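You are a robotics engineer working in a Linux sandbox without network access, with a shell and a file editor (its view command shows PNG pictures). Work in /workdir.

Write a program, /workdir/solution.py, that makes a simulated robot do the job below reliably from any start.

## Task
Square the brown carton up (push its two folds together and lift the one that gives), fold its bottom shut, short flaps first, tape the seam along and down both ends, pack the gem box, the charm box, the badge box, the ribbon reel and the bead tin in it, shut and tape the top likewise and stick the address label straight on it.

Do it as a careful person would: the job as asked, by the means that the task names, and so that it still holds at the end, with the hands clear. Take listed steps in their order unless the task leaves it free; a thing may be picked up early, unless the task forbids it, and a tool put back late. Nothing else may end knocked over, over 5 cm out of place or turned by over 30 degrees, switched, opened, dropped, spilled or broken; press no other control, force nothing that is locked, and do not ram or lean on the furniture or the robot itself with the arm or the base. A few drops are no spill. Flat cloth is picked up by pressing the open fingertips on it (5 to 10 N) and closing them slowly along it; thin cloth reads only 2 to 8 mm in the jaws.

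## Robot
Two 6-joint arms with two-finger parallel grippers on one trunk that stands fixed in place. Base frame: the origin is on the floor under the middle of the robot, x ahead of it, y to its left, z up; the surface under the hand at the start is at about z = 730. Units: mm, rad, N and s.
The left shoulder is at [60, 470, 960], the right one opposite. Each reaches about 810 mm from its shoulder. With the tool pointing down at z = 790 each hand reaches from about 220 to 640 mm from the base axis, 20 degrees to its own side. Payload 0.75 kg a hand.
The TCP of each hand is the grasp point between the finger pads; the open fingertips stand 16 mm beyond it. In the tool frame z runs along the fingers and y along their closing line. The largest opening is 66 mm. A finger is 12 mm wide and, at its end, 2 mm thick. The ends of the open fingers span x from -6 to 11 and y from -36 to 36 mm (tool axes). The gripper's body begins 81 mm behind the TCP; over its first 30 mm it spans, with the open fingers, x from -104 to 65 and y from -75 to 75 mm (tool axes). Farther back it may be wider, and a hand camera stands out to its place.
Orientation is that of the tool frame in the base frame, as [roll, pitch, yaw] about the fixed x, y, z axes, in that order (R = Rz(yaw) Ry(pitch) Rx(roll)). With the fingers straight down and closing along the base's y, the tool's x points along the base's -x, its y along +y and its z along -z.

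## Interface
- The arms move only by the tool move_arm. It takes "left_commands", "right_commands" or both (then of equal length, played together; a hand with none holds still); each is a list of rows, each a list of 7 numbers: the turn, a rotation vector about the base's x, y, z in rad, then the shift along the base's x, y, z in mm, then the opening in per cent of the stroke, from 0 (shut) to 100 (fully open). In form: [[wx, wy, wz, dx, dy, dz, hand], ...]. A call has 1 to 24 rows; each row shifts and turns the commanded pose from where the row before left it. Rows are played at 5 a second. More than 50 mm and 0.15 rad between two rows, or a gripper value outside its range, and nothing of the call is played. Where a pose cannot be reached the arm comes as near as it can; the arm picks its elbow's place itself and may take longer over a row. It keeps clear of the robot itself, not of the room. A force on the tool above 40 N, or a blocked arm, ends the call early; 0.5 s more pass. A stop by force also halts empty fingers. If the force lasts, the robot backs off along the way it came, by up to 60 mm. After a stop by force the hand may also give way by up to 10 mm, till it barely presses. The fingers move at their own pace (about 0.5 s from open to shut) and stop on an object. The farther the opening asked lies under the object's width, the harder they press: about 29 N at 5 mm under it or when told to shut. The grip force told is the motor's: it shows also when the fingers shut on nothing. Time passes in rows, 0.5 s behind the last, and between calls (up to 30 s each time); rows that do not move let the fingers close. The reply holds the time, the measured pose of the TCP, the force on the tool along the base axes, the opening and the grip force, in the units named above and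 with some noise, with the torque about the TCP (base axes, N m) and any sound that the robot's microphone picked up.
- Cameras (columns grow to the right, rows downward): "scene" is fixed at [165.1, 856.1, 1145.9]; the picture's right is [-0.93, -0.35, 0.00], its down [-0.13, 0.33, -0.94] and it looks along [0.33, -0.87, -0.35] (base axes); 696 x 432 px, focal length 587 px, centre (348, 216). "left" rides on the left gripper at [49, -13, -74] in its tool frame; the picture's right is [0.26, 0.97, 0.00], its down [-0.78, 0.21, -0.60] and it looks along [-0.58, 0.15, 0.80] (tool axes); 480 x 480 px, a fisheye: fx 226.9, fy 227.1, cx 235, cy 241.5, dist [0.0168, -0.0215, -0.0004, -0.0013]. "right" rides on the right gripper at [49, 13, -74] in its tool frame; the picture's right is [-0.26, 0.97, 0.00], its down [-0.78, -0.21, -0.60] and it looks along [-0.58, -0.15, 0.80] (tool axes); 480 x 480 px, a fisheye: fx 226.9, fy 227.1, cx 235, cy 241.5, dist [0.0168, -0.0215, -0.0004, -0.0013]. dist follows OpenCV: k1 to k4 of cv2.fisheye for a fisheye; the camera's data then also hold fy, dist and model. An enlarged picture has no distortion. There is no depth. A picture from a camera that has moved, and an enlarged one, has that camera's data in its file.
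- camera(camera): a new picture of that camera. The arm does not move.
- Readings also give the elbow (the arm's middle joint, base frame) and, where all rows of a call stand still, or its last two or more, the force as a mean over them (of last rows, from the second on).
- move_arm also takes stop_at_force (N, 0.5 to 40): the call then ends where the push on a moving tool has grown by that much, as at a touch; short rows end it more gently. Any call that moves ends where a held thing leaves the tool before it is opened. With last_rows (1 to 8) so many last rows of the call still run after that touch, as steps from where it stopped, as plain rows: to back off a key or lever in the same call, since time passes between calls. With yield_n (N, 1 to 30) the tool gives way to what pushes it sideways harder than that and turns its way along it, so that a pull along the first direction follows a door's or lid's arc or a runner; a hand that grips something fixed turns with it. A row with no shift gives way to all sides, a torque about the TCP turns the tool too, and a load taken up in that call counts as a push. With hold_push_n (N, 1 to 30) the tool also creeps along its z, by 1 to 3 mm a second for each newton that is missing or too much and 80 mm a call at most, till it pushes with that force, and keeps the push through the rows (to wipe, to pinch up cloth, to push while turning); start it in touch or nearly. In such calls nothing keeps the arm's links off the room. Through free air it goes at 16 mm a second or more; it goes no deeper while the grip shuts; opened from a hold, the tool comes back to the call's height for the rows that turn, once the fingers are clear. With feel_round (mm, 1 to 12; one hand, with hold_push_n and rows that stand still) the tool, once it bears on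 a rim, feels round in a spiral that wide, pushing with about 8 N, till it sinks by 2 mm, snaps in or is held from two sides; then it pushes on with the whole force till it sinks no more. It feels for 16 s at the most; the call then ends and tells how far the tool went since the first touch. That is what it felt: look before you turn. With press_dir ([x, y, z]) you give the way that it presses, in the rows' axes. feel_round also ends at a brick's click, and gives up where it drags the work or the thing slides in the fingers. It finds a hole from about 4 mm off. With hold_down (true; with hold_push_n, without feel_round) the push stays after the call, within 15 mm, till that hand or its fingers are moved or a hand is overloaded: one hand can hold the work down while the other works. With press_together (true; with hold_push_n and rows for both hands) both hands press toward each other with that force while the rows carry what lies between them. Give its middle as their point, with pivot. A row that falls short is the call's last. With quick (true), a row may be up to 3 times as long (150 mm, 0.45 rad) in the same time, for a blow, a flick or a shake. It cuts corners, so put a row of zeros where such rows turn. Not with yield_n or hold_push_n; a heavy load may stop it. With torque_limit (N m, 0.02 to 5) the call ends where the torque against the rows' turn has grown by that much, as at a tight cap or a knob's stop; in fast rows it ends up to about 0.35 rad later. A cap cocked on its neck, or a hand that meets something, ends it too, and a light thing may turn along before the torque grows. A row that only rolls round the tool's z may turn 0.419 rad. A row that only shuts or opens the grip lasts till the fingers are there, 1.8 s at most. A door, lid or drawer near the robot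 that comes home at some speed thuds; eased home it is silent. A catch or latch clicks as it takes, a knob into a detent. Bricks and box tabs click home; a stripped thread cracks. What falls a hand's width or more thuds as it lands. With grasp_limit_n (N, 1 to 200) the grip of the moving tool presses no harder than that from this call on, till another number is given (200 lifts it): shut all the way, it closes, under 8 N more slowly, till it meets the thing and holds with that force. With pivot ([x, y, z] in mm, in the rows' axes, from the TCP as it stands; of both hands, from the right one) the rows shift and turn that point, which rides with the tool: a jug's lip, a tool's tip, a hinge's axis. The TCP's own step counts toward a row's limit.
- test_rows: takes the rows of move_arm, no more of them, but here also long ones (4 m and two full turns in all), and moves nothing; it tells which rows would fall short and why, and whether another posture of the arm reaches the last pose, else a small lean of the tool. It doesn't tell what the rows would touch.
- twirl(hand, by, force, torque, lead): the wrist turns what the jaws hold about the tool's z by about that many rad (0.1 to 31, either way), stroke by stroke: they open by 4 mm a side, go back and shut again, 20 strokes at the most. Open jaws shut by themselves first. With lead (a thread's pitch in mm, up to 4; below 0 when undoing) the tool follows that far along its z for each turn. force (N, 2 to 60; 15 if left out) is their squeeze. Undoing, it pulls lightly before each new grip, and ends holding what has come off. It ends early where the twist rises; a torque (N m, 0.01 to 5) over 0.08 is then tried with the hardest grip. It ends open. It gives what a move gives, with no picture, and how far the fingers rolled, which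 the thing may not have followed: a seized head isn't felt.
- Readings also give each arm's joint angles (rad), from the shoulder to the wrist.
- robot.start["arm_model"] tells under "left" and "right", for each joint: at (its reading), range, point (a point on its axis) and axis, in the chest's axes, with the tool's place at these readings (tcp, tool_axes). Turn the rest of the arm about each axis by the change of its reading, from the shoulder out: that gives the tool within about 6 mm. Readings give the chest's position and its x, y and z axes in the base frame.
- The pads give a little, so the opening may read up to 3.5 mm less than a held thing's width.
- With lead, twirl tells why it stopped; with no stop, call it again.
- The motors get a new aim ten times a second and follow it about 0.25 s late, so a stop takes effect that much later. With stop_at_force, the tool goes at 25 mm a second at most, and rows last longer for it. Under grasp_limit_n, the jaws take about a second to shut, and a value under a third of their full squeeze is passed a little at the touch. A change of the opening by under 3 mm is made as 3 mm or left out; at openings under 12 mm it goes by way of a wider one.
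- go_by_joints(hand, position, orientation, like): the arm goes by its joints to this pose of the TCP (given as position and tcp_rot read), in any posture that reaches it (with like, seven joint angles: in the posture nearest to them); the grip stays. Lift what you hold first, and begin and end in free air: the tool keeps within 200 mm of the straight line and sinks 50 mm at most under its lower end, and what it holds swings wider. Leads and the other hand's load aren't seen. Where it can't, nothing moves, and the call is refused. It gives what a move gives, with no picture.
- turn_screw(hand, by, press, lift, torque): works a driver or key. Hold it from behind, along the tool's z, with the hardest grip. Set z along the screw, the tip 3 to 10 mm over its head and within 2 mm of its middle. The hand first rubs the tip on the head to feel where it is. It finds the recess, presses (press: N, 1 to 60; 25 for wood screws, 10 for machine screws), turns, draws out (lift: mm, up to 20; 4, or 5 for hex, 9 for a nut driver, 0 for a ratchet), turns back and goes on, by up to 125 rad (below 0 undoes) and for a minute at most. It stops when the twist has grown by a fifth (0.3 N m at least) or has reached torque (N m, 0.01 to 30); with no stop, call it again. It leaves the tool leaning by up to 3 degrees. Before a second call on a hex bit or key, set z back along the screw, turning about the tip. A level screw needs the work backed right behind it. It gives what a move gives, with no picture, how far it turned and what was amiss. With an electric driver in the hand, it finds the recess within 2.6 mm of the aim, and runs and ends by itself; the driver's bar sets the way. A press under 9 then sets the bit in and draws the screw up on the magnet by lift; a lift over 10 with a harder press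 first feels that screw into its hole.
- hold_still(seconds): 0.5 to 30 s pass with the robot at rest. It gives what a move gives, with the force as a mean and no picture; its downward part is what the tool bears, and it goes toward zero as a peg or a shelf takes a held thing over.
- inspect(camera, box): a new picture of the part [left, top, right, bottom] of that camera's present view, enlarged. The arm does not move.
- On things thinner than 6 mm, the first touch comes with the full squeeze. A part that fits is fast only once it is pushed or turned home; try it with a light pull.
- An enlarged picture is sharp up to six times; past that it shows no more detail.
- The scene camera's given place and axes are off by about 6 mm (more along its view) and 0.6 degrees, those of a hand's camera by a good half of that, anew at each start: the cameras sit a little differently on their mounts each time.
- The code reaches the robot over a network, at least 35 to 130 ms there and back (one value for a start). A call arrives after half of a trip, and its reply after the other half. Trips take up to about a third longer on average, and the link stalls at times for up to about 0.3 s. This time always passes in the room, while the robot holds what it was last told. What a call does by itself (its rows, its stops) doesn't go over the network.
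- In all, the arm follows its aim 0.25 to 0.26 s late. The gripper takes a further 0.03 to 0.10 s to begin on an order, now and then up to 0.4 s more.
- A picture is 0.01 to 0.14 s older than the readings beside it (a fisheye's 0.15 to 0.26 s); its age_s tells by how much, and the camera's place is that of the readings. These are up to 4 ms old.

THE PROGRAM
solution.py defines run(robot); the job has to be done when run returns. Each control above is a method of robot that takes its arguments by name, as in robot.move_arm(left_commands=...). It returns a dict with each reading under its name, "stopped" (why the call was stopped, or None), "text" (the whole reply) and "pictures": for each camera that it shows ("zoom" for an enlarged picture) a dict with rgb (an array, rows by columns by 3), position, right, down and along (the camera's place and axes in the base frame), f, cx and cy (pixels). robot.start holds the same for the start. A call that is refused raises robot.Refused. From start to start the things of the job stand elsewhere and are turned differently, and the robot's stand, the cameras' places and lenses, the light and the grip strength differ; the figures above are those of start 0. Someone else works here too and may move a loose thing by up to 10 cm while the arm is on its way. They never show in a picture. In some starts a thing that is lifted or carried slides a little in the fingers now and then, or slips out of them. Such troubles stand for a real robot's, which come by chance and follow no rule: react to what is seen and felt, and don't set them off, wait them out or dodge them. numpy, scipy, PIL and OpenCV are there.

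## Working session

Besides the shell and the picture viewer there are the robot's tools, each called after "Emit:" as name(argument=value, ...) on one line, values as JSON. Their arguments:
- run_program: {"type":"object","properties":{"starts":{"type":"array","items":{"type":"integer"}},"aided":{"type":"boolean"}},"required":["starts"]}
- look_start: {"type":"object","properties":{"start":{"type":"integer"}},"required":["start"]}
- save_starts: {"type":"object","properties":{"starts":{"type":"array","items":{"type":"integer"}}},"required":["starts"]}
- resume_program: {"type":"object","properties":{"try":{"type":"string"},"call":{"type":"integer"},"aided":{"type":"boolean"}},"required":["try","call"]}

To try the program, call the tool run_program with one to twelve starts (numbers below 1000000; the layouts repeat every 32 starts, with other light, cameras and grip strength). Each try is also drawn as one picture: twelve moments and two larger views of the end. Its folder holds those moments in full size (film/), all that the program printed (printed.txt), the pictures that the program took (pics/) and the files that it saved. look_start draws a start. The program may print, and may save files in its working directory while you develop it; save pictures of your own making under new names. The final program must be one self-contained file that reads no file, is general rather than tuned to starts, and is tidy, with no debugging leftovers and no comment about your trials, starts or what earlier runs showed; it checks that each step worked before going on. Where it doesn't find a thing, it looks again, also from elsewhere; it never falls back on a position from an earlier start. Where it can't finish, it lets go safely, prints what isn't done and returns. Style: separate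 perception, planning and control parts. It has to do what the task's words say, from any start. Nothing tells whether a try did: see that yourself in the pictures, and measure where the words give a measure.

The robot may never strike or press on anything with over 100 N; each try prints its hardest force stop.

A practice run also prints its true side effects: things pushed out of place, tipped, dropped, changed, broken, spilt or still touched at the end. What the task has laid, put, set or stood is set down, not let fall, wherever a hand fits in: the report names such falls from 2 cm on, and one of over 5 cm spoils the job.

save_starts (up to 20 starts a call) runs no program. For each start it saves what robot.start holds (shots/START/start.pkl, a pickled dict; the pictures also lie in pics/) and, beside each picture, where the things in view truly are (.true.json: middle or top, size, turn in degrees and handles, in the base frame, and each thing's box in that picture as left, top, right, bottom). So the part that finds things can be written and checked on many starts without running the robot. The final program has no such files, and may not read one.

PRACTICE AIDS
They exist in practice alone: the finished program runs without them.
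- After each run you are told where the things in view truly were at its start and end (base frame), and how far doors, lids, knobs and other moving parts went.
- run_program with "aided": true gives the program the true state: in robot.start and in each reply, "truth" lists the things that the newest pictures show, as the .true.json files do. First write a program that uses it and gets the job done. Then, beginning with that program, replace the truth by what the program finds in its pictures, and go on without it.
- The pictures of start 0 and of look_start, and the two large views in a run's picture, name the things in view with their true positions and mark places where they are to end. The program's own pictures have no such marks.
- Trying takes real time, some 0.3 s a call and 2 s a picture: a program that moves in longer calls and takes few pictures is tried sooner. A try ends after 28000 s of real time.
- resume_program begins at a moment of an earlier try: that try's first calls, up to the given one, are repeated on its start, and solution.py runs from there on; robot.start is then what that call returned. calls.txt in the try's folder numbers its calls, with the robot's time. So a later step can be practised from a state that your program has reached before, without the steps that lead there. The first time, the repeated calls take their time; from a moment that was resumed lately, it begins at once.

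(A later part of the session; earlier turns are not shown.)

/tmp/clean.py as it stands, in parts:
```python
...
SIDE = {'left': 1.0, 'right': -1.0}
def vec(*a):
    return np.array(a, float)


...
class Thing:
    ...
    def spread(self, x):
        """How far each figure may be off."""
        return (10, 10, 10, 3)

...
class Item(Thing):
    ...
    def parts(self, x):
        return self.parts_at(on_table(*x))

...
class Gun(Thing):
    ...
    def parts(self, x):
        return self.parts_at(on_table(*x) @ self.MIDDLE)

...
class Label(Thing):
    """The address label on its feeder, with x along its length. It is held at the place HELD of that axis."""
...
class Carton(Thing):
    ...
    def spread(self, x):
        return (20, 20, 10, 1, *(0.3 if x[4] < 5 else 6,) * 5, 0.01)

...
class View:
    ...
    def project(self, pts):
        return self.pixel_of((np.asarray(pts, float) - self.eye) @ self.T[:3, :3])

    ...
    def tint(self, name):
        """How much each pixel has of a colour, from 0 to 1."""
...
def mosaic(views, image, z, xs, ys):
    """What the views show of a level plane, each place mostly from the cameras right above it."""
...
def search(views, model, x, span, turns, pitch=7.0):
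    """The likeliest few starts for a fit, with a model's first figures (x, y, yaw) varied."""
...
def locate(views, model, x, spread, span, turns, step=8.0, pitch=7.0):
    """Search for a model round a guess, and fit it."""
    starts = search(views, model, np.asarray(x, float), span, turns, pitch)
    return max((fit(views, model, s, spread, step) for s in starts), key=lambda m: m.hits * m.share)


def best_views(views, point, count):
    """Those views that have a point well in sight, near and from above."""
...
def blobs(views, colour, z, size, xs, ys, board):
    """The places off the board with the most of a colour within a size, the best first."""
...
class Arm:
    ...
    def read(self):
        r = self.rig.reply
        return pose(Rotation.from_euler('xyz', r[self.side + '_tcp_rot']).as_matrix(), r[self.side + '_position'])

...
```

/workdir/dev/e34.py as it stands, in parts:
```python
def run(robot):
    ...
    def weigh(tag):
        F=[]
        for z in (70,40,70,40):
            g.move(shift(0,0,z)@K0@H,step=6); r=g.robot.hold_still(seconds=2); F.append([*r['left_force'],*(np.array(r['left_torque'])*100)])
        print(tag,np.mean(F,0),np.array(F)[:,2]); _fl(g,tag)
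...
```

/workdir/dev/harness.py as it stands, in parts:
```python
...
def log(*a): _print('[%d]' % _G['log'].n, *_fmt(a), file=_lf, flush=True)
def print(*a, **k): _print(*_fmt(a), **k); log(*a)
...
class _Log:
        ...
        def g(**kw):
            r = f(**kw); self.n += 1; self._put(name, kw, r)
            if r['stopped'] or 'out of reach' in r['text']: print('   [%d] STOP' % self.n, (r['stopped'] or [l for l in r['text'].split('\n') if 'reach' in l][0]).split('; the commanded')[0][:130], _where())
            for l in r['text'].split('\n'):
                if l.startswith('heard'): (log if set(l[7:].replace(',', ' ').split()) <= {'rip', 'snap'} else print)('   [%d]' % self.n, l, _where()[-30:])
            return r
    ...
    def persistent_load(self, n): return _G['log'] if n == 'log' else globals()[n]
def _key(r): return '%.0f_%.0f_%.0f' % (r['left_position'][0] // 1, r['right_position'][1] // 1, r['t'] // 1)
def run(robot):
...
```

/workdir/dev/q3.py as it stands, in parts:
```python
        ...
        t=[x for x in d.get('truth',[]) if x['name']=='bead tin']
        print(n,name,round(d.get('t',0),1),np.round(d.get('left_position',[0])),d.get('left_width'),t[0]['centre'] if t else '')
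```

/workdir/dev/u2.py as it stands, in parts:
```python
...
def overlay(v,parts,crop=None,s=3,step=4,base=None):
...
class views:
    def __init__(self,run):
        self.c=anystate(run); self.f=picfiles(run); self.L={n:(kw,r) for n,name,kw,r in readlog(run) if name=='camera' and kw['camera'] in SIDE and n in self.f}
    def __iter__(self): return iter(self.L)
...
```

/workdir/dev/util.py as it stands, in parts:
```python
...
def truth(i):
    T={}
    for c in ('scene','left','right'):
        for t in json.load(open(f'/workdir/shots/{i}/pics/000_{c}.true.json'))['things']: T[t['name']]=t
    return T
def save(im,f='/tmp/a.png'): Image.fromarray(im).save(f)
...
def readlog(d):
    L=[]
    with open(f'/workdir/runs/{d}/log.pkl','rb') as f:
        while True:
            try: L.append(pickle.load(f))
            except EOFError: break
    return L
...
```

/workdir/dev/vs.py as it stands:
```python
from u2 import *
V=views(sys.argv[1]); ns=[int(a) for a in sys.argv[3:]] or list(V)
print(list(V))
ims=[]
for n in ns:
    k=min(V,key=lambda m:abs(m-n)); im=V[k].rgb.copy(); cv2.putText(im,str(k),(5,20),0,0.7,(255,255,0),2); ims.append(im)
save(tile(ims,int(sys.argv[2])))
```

View /tmp/a.png

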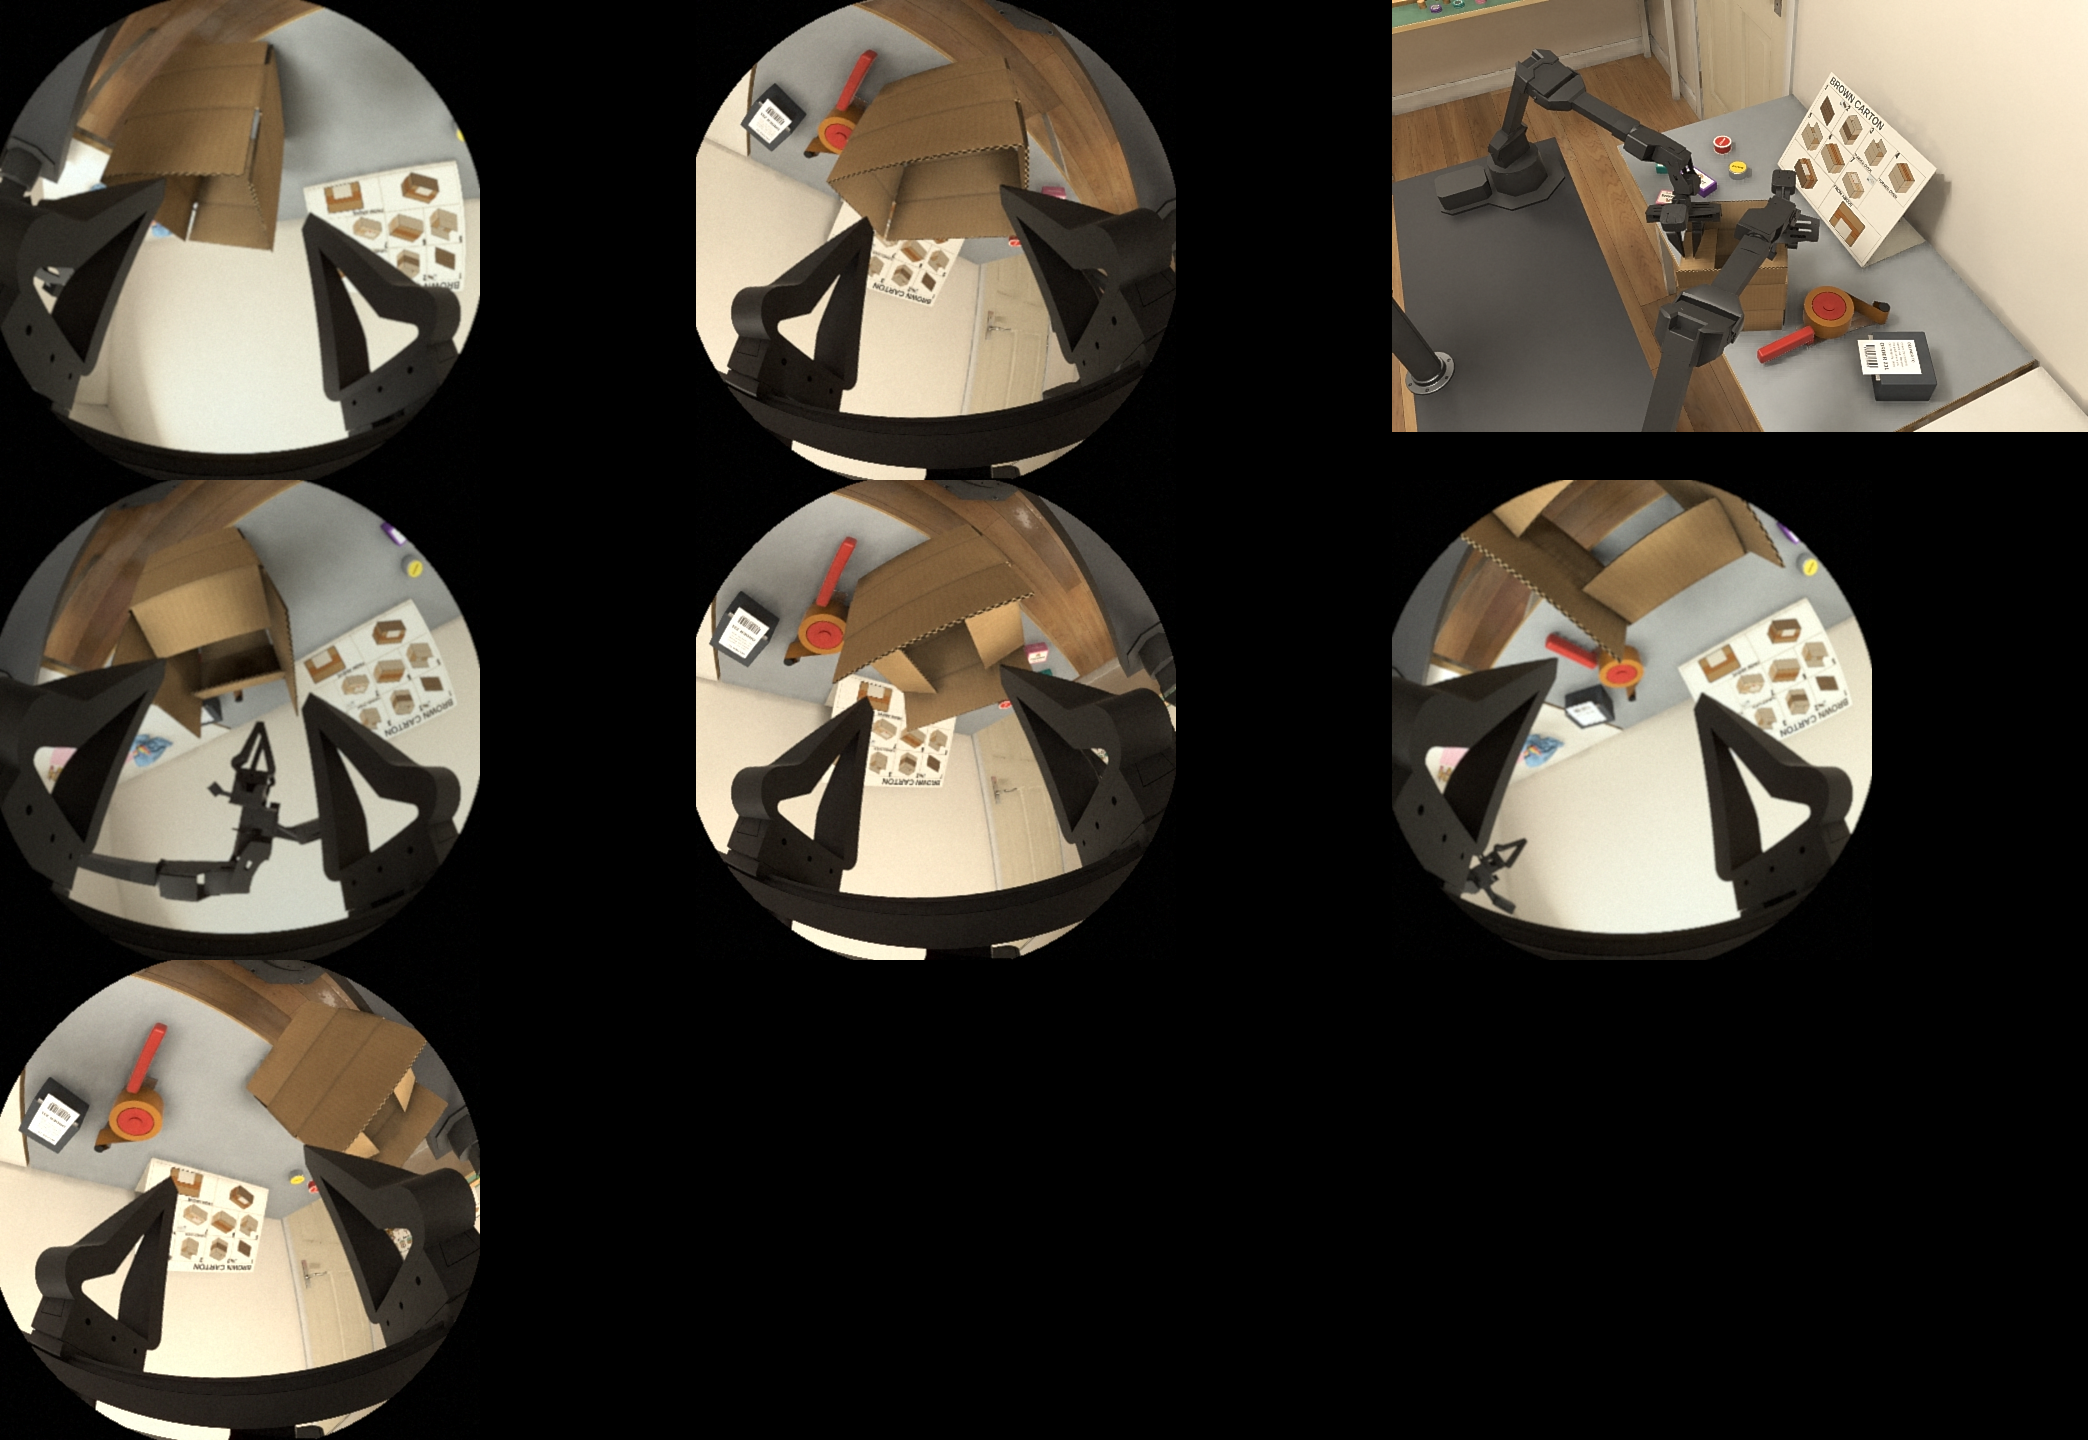

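```bash
cd /workdir/dev; python3 - <<'EOF'
s=open('u2.py').read()
s=s.replace("""self.L={n:(kw,r) for n,name,kw,r in readlog(run) if name=='camera' and kw['camera'] in SIDE and n in self.f}""","""self.L={}; last={}
        for n,name,kw,r in readlog(run):
            last={**last,**r}
            if name=='camera' and kw['camera'] in SIDE and n in self.f: self.L[n]=(kw,last)""")
open('u2.py','w').write(s)
s=open('vs.py').read().replace("print(list(V))\n","")
open('vs.py','w').write(s)
EOF
rm /tmp/a.png; python3 - <<'EOF'
from u2 import *
V=views('092_start15'); ims=[]
for n,K in ((290,(411,-72,145)),(293,(411,-72,145)),(296,(411,-72,145)),(373,(414,-77,146)),(376,(414,-77,146)),(452,(416,-82,148))):
    v=V[n]; c=v.project(np.r_[K[:2],890]).astype(int); c=np.clip(c,130,350)
    im=cv2.resize(v.rgb[c[1]-130:c[1]+130,c[0]-130:c[0]+130],(420,420),interpolation=cv2.INTER_CUBIC); cv2.putText(im,str(n),(5,20),0,0.7,(255,255,0),2); ims.append(im)
save(tile(ims,3))
EOF
```

```text
(no output)
```

View /tmp/a.png

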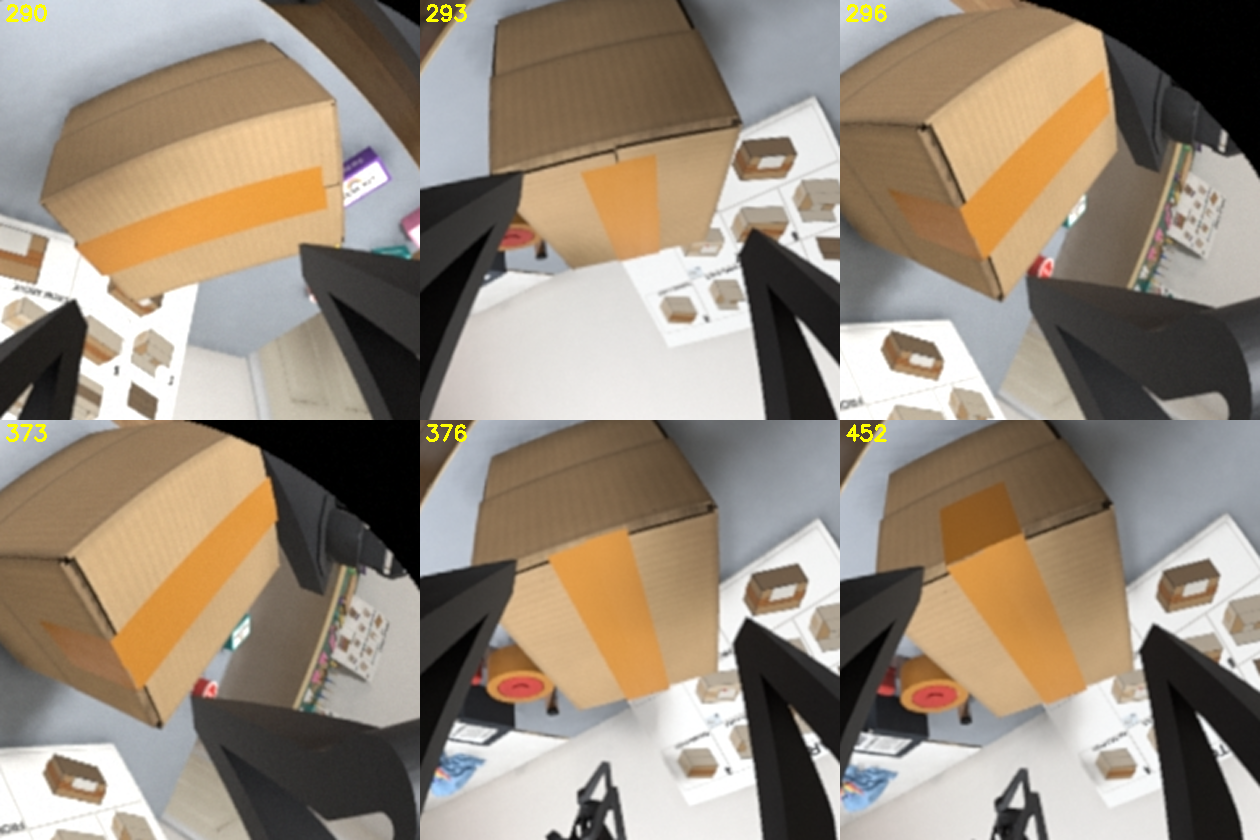

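```bash
cd /workdir/dev; cat > rips.py <<'EOF'
import sys,re
for run in sys.argv[1:]:
    out=[]; n=0
    for l in open(f'/workdir/runs/{run}/log.txt'):
        if 'heard' in l: n+=l.count('rip'); out+=['SNAP'] if 'snap' in l else []
        m=re.search(r'roll \((.*?)\) \[(.*)\]',l)
        if m:
            p=[float(x) for x in m[1].split(',')]; g=[float(x) for x in m[2].split()]
            if p[0]==-140: out.append('\n')
            if n or abs(p[0])==124 or p[0]>=100 and p[1]>0 and p[0]<125: out.append('%.0f/%.0f%s'%(p[0]+g[0],p[1]+g[2],'*'*n))
            n=0
    print(run,*out)
EOF
python3 rips.py 089_start20 092_start{2,29,10,15,23}
```

```text
089_start20 
 -110/-47* -108/-15* -98/10* -48/10** 2/10* 48/9** 97/9** 114/-14* 112/-48* 112/-49 112/-17* SNAP
092_start2 
 -110/-47* -110/-16* -99/10* -51/10** -7/10** 42/10** 92/10*** 112/-12 110/-48 110/-50 111/-16 SNAP 
 -109/-47* -108/-16* -97/9* -49/9** -4/10** 44/9** 94/9** 112/-14* 111/-47* 112/-50 112/-16* SNAP 
 -112/-47* -110/-16* -98/10* -50/10** -4/10** 45/9* 93/9*** 112/-14* 111/-47* 111/-49 112/-18* SNAP
092_start29 
 -113/-46* -109/-15* -100/11* -55/11* -8/11*** 42/11** 92/11* SNAP 104/-12* SNAP 102/-43 102/-48 99/-12* SNAP 
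 -112/-50* -109/-15* -100/11* -52/11* -9/11** 41/10** 91/10** 129/-12* 111/-15 108/-49 109/-51 SNAP 107/-17* SNAP 
 -116/-45* -112/-13* -100/10* -52/10* -8/11*** 44/11*** 95/10** 111/-9 109/-45 110/-47 SNAP 108/-15* SNAP
092_start10 
 -111/-52* -109/-19* -100/11* -54/11** -10/10* 40/10** 91/9* 128/-15* 113/-19* 111/-53* 110/-54 105/-19 136/-14* SNAP
092_start15 
 -108/-45* -108/-15* -96/9* -49/9* -5/10** 48/9** 98/9** 113/-11 111/-47 111/-47 110/-13 SNAP 
 -111/-48* -109/-17* -100/9* -50/10** -8/9** 43/9*** 95/9** 109/-13 108/-47 108/-47 109/-14 SNAP 
 -106/-46* -106/-14* -94/9* -46/10** 1/10** 47/10* 98/11** 110/-12* SNAP 103/-46* 102/-48 102/-13* SNAP
092_start23 
 -107/-54 -107/-21** -98/9* -56/9** -8/9** 41/7*** 91/6** 129/-10* 112/-17* 110/-53* 111/-55 108/-20* SNAP
```

```bash
cd /workdir/dev; sed -n '/== turn/,$p' ../runs/092_start15/log.txt | head -16 | cut -c1-180; python3 - <<'EOF'
from u2 import *
V=views('092_start15'); ims=[]
for n in (507,510,514,530,533,536):
    v=V[n]; im=v.rgb.copy(); cv2.putText(im,str(n),(5,20),0,0.7,(255,255,0),2); ims.append(im); print(n,v.truth.get('gem box',{}).get('centre'),v.truth.get('gem box',{}).get('tilt'))
save(tile(ims,3))
for n,name,kw,r in readlog('092_start15'):
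    if 514<n<524: print(n,name,r.get('left_position'),r.get('left_width'),r.get('left_finger_force'),r.get('left_force'),[l for l in r['text'].split('\n') if l.startswith('heard')])
EOF
```

```text
[489] == turn 489 (cpu 2) [429 -17  55  90]
[489] spot [330 -30 105  26  20  17  34  22]
[489] carry right 28.7
[504] carton [329 -28 105 730  88  -4   0   1  -1  47] 0.76 err [7.4 3.9 0.3] 0.2 | BBF=90 BTF=0 BW=90 FBF=90 FTF=0 LBF=90 LTF=-0 LW=90 RBF=90 RTF=-0 RW=90
[510] gem box [340 148 173 728] 0.79 err [ 8.5 -0.6] 0.0
[514] gem box [341 149 173 728] 0.89 err [9.7 0.5] -0.2
[520]    [520] STOP stopped in row 3 (left hand): the held thing left the tool <pack:2306 pack_item:2285 take_item:2269>
[520] the grip was lost; backing off
[520]      at [520] pack_item:2285 take_item:2269 fingers:1655
[533] carton [327 -30 106 731  88   1  -3   1  -2  47] 0.73 err [5.3 1.5 0.6] 1.5 | BBF=90 BTF=0 BW=90 FBF=90 FTF=0 LBF=90 LTF=-0 LW=90 RBF=90 RTF=-0 RW=90
[539] NOT SEEN gem box
[542] NOT SEEN gem box
[545] NOT SEEN gem box
[548] NOT SEEN gem box
[551] NOT SEEN gem box
[554] NOT SEEN gem box
507 [331.0, 149.0, 744.0] 0
510 [331.0, 149.0, 744.0] 0
514 [331.0, 149.0, 744.0] 0
530 [337.0, 147.0, 755.0] 90
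533 [337.0, 147.0, 755.0] 90
536 [337.0, 147.0, 755.0] 90
515 move_arm [346.5, 162.2, 778.8] 65.9 0.1 [-3.2, 0.9, 2.7] []
516 move_arm [347.4, 163.8, 781.2] 65.9 0.1 [6.1, -7.0, -4.6] []
517 move_arm [347.0, 165.6, 778.7] 65.9 0.1 [1.8, -1.2, 2.4] []
518 move_arm [345.2, 163.2, 781.4] 65.9 0.1 [1.6, -1.0, -2.9] []
519 move_arm [349.2, 146.9, 765.0] 65.9 0.3 [-5.7, 3.2, 10.1] []
520 move_arm [352.7, 145.4, 763.2] 27.9 25.7 [-1.0, 1.1, -0.6] []
521 move_arm [352.7, 145.5, 763.2] 42.9 0.1 [-1.5, 1.0, -1.4] []
522 move_arm [352.7, 145.5, 763.2] 42.9 0.0 [-1.1, 1.7, -0.9] []
523 move_arm [345.2, 164.5, 874.9] 42.9 0.2 [-0.5, -1.5, -6.4] []
```

View /tmp/a.png

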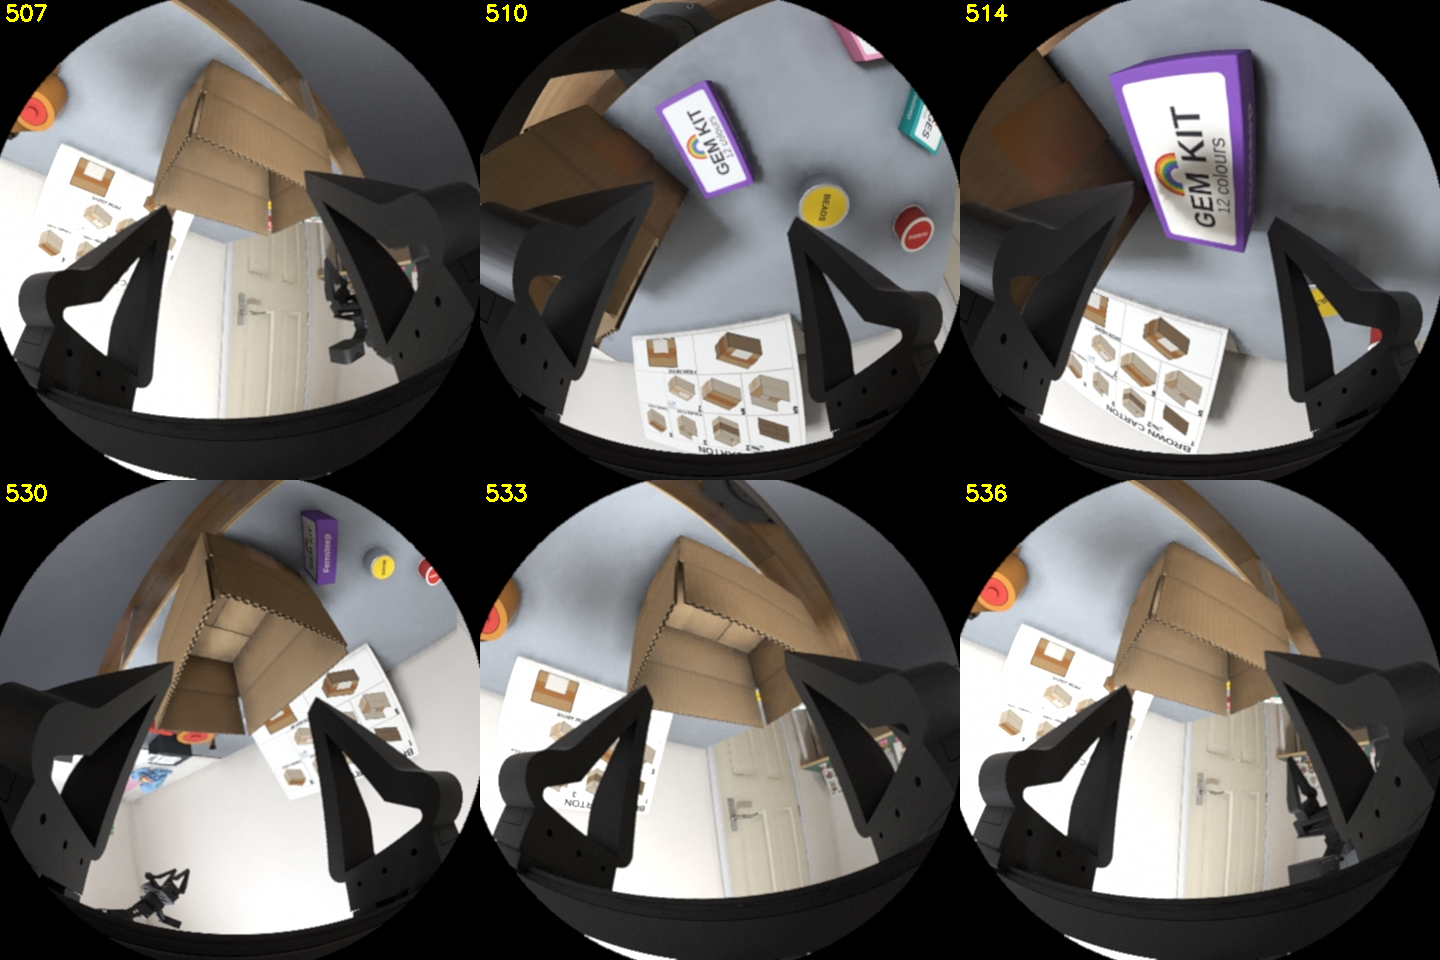

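```bash
cd /workdir/dev; sed -n '/== turn/,$p' ../runs/092_start23/log.txt | head -24 | cut -c1-250; python3 - <<'EOF'
from u2 import *
L=readlog('092_start23')
for n,name,kw,r in L:
    if 412<n<427: print(n,name,len(kw.get('left_commands',[])),r.get('left_position'),r.get('left_width'),r.get('left_joint angles'),r.get('left_force'),[l[:300] for l in r['text'].split('\n') if l.startswith('heard') or 'reach' in l])
T={}
for n,name,kw,r in L[:90]:
    for t in r.get('truth',[]): T[t['name']]=t
for k in ('address label','gem box','charm box','badge box','ribbon reel','bead tin'): print(k,T[k]['centre'],T[k]['yaw'])
EOF
```

```text
[317] == turn 317 (cpu 7) [468 -79  59  88]
[317] spot [375   0 105  79  22  23  32 -12]
[317] carry right 33.6
[336] carton [375   0 105 729  87   1   0  -1   2  47] 0.86 err [ 2.5  2.6 -1.5] -0.3 | BBF=90 BTF=-1 BW=88 FBF=90 FTF=1 LBF=92 LTF=1 LW=92 RBF=90 RTF=-0 RW=92
[342] gem box [379 191  27 728] 0.93 err [0.1 3. ] 1.2
[346] gem box [378 191  27 728] 0.79 err [-1.1  2.7] 1.3
[352] pick gem box -15.56 55.5 [ 1.   1.2 -1. ]
[358]    held [-4.7 -1.  -1.7 16.1  1.8  1.6] 0.31
[361] carton [381 -14 103 728  87  -2   0  -1   1  47] 0.87 err [ 2.4  4.  -1.8] -0.1 | BBF=90 BTF=-1 BW=88 FBF=90 FTF=1 LBF=90 LTF=2 LW=92 RBF=90 RTF=-0 RW=92
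[369] NOT SEEN gem box
[369]    in gem b 6 False [0. 0. 0.]
[369] spot [375   0 142  79  22  50  52  29]
[369] carry right 27.56
[386] carton [370   4 143 729  88   2  -2   2   0  47] 0.86 err [ 1.4  4.3 -0.9] 0.6 | BBF=90 BTF=-1 BW=88 FBF=90 FTF=1 LBF=90 LTF=2 LW=92 RBF=90 RTF=-0 RW=92
[392] charm box [323 294 110 728] 0.96 err [-0.3  2. ] 0.3
[396] charm box [322 294 110 728] 0.97 err [-0.6  1.6] 0.2
[402] pick charm box 24.54 48.3 [ 0.3 -0.   0.6]
[406]    held [-1.2  0.2  0.9 -2.2  0.9 -0.3] 1.0
[409] carton [370   5 143 729  88   2  -1   2   1  47] 0.95 err [ 1.9  4.  -1.2] 0.7 | BBF=90 BTF=-1 BW=88 FBF=90 FTF=1 LBF=90 LTF=2 LW=92 RBF=90 RTF=-0 RW=92
[418]    [418] STOP left hand out of reach, approached as far as the arm can: row 1 (row 1: the arm can't take that pose from this posture; short by 0 <pack:2306 pack_item:2296>
[418] a move ended early; backing off
[418]      at [418] pack_item:2296 fingers:1655
[425]    [425] STOP stopped in row 8 (left hand): the force on the tool passed its limit at 42 N (the readings are from after the stop) <pack:2306>
[435] carton [394 187 190 728  86   2  -2   0   1  47] 0.82 err [ 0.9  5.6 -1.9] 0.2 | BBF=90 BTF=1 BW=88 FBF=90 FTF=0 LBF=90 LTF=1 LW=92 RBF=90 RTF=-1 RW=92
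413 move_arm 2 [322.7, -11.8, 851.3] 48.3 [0.906, 0.789, 0.0, 1.121, 0.501, 1.253, -1.456] [7.2, -9.9, -3.5] []
414 move_arm 9 [328.4, -18.5, 798.2] 48.3 [0.909, 0.853, 0.0, 1.187, 0.531, 1.068, -1.548] [9.2, -11.1, -0.3] []
415 move_arm 2 [328.0, -18.5, 797.4] 48.3 [0.909, 0.855, 0.0, 1.189, 0.531, 1.065, -1.557] [-5.1, 6.6, 13.6] []
416 move_arm 2 [328.4, -18.9, 797.0] 48.3 [0.909, 0.859, 0.0, 1.183, 0.531, 1.066, -1.557] [-8.0, 8.5, 16.4] []
417 move_arm 2 [329.5, -19.5, 796.3] 48.3 [0.909, 0.862, 0.0, 1.178, 0.529, 1.066, -1.55] [-0.3, -0.6, 21.8] []
418 move_arm 3 [328.9, -19.1, 797.4] 58.1 [0.909, 0.86, 0.0, 1.178, 0.529, 1.073, -1.548] [-1.2, 2.3, -0.1] ["left hand out of reach, approached as far as the arm can: row 1 (row 1: the arm can't take that pose from this posture; short by 0.0 mm and 0.07 rad)"]
419 move_arm 0 [328.9, -19.1, 797.4] 58.1 [0.909, 0.86, 0.0, 1.178, 0.529, 1.073, -1.548] [-6.1, 8.2, 0.5] []
420 move_arm 8 [341.4, 1.9, 880.3] 58.1 [0.86, 0.696, 0.0, 1.197, 0.513, 1.206, -1.527] [-0.4, -0.3, -7.3] []
421 go_by_joints 0 [341.5, 1.9, 880.6] 58.1 [0.86, 0.695, 0.0, 1.197, 0.513, 1.208, -1.527] [-1.1, 0.8, -5.4] []
422 move_arm 0 [342.2, 1.5, 882.0] 58.1 [0.86, 0.695, 0.0, 1.196, 0.511, 1.208, -1.527] [-1.4, -0.2, -4.7] []
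423 go_by_joints 0 [341.6, -2.3, 902.0] 58.1 [0.871, 0.693, 0.0, 1.121, 0.482, 1.283, -1.464] [-6.7, 8.7, -3.2] []
424 move_arm 8 [325.1, 285.1, 887.0] 58.1 [0.433, -0.093, 0.0, 2.37, 0.511, 0.618, -1.176] [8.0, -3.3, -0.3] []
425 move_arm 8 [333.6, 276.8, 818.0] 58.5 [0.435, 0.14, 0.0, 2.433, 0.99, 0.367, -1.721] [0.3, 2.3, -0.6] []
426 go_by_joints 0 [334.0, 276.1, 818.3] 58.1 [0.433, 0.14, 0.0, 2.433, 1.002, 0.368, -1.735] [0.3, -0.5, 2.3] []
address label [395.0, -534.0, 805.0] -87.0
gem box [379.0, 187.0, 744.0] 27.0
charm box [323.0, 292.0, 745.0] 110.0
badge box [432.0, 325.0, 742.0] 57.0
ribbon reel [575.0, 300.0, 744.0] 42.0
bead tin [538.0, 213.0, 743.0] 84.0
```

```bash
cd /workdir; sed -n 60,204p src/a_kin.py; sed -n 1,8p runs/092_start4/log.txt | cut -c1-250
```

```text
    T[:3, 3] = p
    return T


def shift(x, y=None, z=None):
    return pose(None, x if y is None else (x, y, z))


def inv(T):
    return pose(T[:3, :3].T, -T[:3, :3].T @ T[:3, 3])


def apply(T, pts):
    return np.asarray(pts, float) @ T[:3, :3].T + T[:3, 3]


def frame(z, y):
    """Tool axes with the fingers along z and the closing line as near y as may be."""
    z = unit(z)
    x = unit(np.cross(y, z))
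    return np.column_stack([x, np.cross(z, x), z])


def tip_at(R, point, part=(1.5, 0, 16)):
    """The tool pose with the axes R that has a part of the tool at a point."""
    return pose(R, np.asarray(point, float) - R @ np.asarray(part, float))


def blend(A, B, s):
    R = Rotation.from_rotvec(s * rotvec(B[:3, :3] @ A[:3, :3].T)).as_matrix() @ A[:3, :3]
    return pose(R, A[:3, 3] + s * (B[:3, 3] - A[:3, 3]))


def gap(A, B):
    """Distance in mm and angle in rad between two poses."""
    return np.linalg.norm(A[:3, 3] - B[:3, 3]), np.linalg.norm(rotvec(A[:3, :3] @ B[:3, :3].T))


def wrap(deg, period=360.0):
    return (deg + period / 2) % period - period / 2


def heading(v):
    return math.degrees(math.atan2(v[1], v[0]))


def gauss_newton(residuals, x, h):
    r = residuals(x)
    J = np.column_stack([(residuals(x + h * e) - r) / h for e in np.eye(len(x))])
    return x - np.linalg.lstsq(J, r, rcond=None)[0]


# ---------------------------------------------------------------- arm model
UPPER, FORE, HAND_LEN, BEND = 305.9, 300.0, 200.0, 0.1974
LOW = vec(-3.05, -1.81, 0.035, -3.05, -1.83, -3.05)
HIGH = vec(3.05, 1.22, 3.10, 3.05, 2.19, 3.05)


def shoulder(side):
    return vec(60.0, 470.0 * SIDE[side], 960.0)


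def chain(side, q):
    """Tool pose, and the points and axes of the six joints."""
    s = -SIDE[side]
    d = math.degrees
    R1 = rz(d(s * q[0]))
    R2 = R1 @ ry(d(q[1]))
    R3 = R2 @ ry(d(q[2]))
    R4 = R3 @ rz(d(s * q[3]))
    R5 = R4 @ ry(d(q[4]))
    R6 = R5 @ rz(d(s * q[5]))
    top = shoulder(side)
    elbow = top + R2 @ vec(math.sin(BEND), 0, math.cos(BEND)) * UPPER
    wrist = elbow + R3[:, 2] * FORE
    points = np.array([top, top, elbow, wrist, wrist, wrist])
    axes = np.array([s * UP, R1[:, 1], R1[:, 1], s * R3[:, 2], R4[:, 1], s * R5[:, 2]])
    return pose(R6, wrist + R6[:, 2] * HAND_LEN), points, axes


def postures(side, T):
    """The two sets of joint angles (elbow up, wrist either way) that give a tool pose."""
    s = -SIDE[side]
    w = T[:3, 3] - T[:3, 2] * HAND_LEN - shoulder(side)
    reach = np.linalg.norm(w)
    if not 120 < reach < UPPER + FORE - 0.5:
        return []
    inner = math.acos((UPPER ** 2 + reach ** 2 - FORE ** 2) / (2 * UPPER * reach))
    knee = math.pi - math.acos((UPPER ** 2 + FORE ** 2 - reach ** 2) / (2 * UPPER * FORE))
    turn = math.atan2(w[1], w[0])
    q1 = math.atan2(math.hypot(w[0], w[1]), w[2]) - inner - BEND
    q2 = knee + BEND
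    M = (rz(math.degrees(turn)) @ ry(math.degrees(q1 + q2))).T @ T[:3, :3]
    options = []
    for sign in (1, -1):
        a = math.atan2(sign * M[1, 2], sign * M[0, 2])
        c = math.atan2(sign * M[2, 1], -sign * M[2, 0])
        options.append(vec(s * turn, q1, q2, s * a, sign * math.acos(np.clip(M[2, 2], -1, 1)), s * c))
    return options


def joints_for(side, T, near):
    """The posture for a tool pose that lies nearest to `near`; None out of reach."""
    options = [near + np.angle(np.exp(1j * (q - near))) for q in postures(side, T)]
    return min(options, key=lambda q: np.abs(q - near).sum()) if options else None


def between(poses, step=35.0, turn=0.11):
    """The path through some poses in small steps, without the first pose."""
    out = []
    for A, B in zip(poses, poses[1:]):
        d, a = gap(A, B)
        n = max(1, math.ceil(max(d / step, a / turn)))
        out += [blend(A, B, (i + 1) / n) for i in range(n)]
    return out


def room(q):
    """How far in rad a posture is from the joints' ends and a straight wrist; 150 mm of spare reach count as a rad."""
    spare = 604 - (UPPER + FORE) * math.cos((q[2] - BEND) / 2)
    return min((q - LOW).min(), (HIGH - q).min(), spare / 150, abs(q[4]) - 0.1)


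def follow(side, poses, q):
    """Postures along a path from the posture q on, and the least room on the way."""
    out, least = [], room(q)
    for T in poses:
        nxt = joints_for(side, T, q)
        if nxt is None:
            return None, -9.0
        least = min(least, room(nxt), 1.0 - np.abs(nxt - q).max())
        q = nxt
        out.append(q)
    return out, least


def best_posture(side, poses, near=None):
    """The posture to begin a path in, and the least room on the way."""
    way = between(poses, 60.0, 0.2)
    found = [(follow(side, way, q)[1], q) for q in postures(side, poses[0])]
    if not found:
        return None, -9.0
    away = (lambda q: 0.0) if near is None else (lambda q: 0.01 * np.abs(q - near).sum())
    least, q = max(found, key=lambda f: min(f[0], 0.2) - away(f[1]))
    return q, least
[79] == survey 79 (cpu 11) [424 114  -3   2]
[79]    table 731.8 E 239 gun [ 451.1 -228. ] label [ 411.2 -412.2    3.8] shares [ 7.7  9.4  9.7  9.6  9.2  8.8 10.   9.6]
[86] carton [425 113  -3 733   2   0   0   0   0   0] 0.90 err [-2.4  2.3  2.3] 0.8 | BBF=0 BTF=0 BW=178 FBF=0 FTF=0 LBF=0 LTF=0 LW=2 RBF=-0 RW=2
[98] carton [466 146  -6 733   3   0   0   0   0   0] 0.84 err [-3.   3.5  2.3] 0.6 | BBF=0 BTF=0 BW=178 FBF=0 FTF=0 LBF=0 LTF=0 LW=2 RBF=-0 RTF=0 RW=2
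[101]    [101] STOP left hand out of reach, approached as far as the arm can: row 16 (row 16: the arm would meet the robot's body; short by 9.0 mm and <square_carton:1985 open_folds:1961 go:1732>
[101] a move ended early; backing off
[101]      at [101] square_carton:1985 open_folds:1961 fly:1743 go:1732 swing:1694
[115] carton [466 146  -6 732   3   0   0   0   0   0] 0.90 err [-2.7  3.9  1.9] 0.5 | BBF=0 BTF=0 BW=178 FBF=0 FTF=0 LBF=0 LTF=0 LW=2 RBF=-0 RTF=0 RW=2
```

```bash
cd /workdir/dev; grep -E "ledge|carton \[" ../runs/092_start10/log.txt | head -24 | cut -c1-110; python3 - <<'EOF'
from u2 import *
V=views('092_start23'); S=[V[n] for n in V if n<80]; w=V.c.world
for v in S: v.screens=()
lab=Label(); xs, ys = np.arange(w.edge - 20, w.edge + 520, 5), np.arange(-700, 700, 5.0)
B=blobs(S,'white',805,lab.size,xs,ys,w.board); print(B)
for p in B+[vec(395,-534,805)]:
    bv=best_views(S,p,4); m=locate(bv,lab.parts,np.r_[p[:2],0,730],lab.spread(0),38,lab.turns,5.6,6.25); print(p,len(bv),m.x,m.hits,m.share)
am=mosaic(S,lambda v:v.tint('white')**4,805,xs,ys)
ims=[overlay(v,lab.parts(vec(395,-534,3,730)),s=1) for v in best_views(S,vec(395,-534,805),3)]
save(tile(ims+[cv2.resize((np.clip(am,0,1)*255).astype(np.uint8),(480,185))],4))
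EOF
```

```text
[85] carton [449 167  -2 728   2   0   0   0   0   0] 0.93 err [ 8.1  0.4 -2.1] -0.8 | BBF=0 BTF=0 BW=178 FBF=
[97] carton [489 166 -13 729   2   0   0   0   0   0] 0.90 err [ 7.8  1.1 -1.6] 0.2 | BBF=0 BTF=0 BW=178 FBF=0
[117]    ledge -0.27 -2.0 6.39 [-109.2  -13.5    9.7]
[121]    ledge -0.27 0.0 -3.24 [-117.   -10.1    0. ]
[128]    ledge -0.27 -1.3 -3.12 [-116.8   -9.3    0.1]
[135]    ledge -0.27 -2.6 -3.56 [-114.9   -9.    -0.3]
[142]    ledge -0.27 -3.9 -3.31 [-113.6  -10.1   -0.1]
[149]    ledge -0.27 -5.2 -3.19 [-112.1   -8.     0.1]
[156]    ledge -0.27 -6.5 -3.37 [-112.8   -9.2   -0.1]
[163]    ledge -0.27 -7.8 -3.41 [-109.9  -10.7   -0.2]
[163]      at [163] square_carton:1985 open_folds:1965 pin_ledge:1953
[176] carton [509 157 -11 728   2   0   0   0   0   0] 0.94 err [ 8.7  0.8 -2.3] -0.1 | BBF=0 BTF=0 BW=178 FBF
[188] carton [480 169  -7 728   2   0   0   0   0   0] 0.93 err [ 9.1  0.7 -2.5] -0.6 | BBF=0 BTF=0 BW=178 FBF
[205]    ledge 0.78 -2.0 6.77 [-109.6  -12.7   11.1]
[210]    ledge 0.78 0.0 -0.67 [-116.    -9.5    3.7]
[228] carton [484 169  -5 728   2   0   0   0   0   0] 0.92 err [ 8.3  1.3 -2.5] -0.1 | BBF=0 BTF=0 BW=178 FBF
[234] carton [486 169  -5 727   2   0   0   0   0   0] 0.97 err [ 9.6  1.2 -2.9] -0.1 | BBF=0 BTF=0 BW=178 FBF
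[250]    ledge 1.19 -2.0 6.64 [-110.6  -12.7   11.4]
[254]    ledge 1.19 0.0 -0.23 [-117.4  -10.9    4.5]
[272] carton [487 170  -3 728  91   0  -1  -1   0   0] 0.86 err [ 7.9  1.9 -2.7] 0.4 | BBF=0 BTF=0 BW=89 FBF=-
[292] carton [387  -4 149 728  85  -2  -3   0   0 121] 0.74 err [ 8.7  1.7 -1.5] 0.7 | BBF=-1 BTF=0 BW=95 FBF=
[318] carton [386  -8 143 729  89  84  85  -2  -1 121] 0.82 err [10.2  1.3 -1.4] 0.4 | BBF=-1 BTF=0 BW=91 FBF=
[333] carton [385   2 148 728  89  81  85  -1  -1 121] 0.83 err [ 8.7  1.1 -1.7] 0.2 | BBF=-1 BTF=0 BW=91 FBF=
[363] carton [389  -1 148 728  93  90  90  90  90 121] 0.55 err [11.6  6.4 -2.2] -1.1 | BBF=90 BTF=-2 BW=89 FB
[array([ 381., -550.,  805.]), array([416., 330., 805.]), array([ 296., -370.,  805.]), array([561., 175., 805.])]
[ 381. -550.  805.] 4 [ 401.94 -526.72    7.45  728.11] 254 0.45601436265709155
[416. 330. 805.] 4 [428.84 320.12 -32.65 729.5 ] 53 0.09706959706959707
[ 296. -370.  805.] 2 [ 297.29 -359.96    1.53  730.2 ] 54 0.27
[561. 175. 805.] 4 [599.83 180.69 -21.47 728.58] 80 0.14285714285714285
[ 395. -534.  805.] 4 [ 401.52 -532.47    3.82  726.57] 213 0.4531914893617021
```

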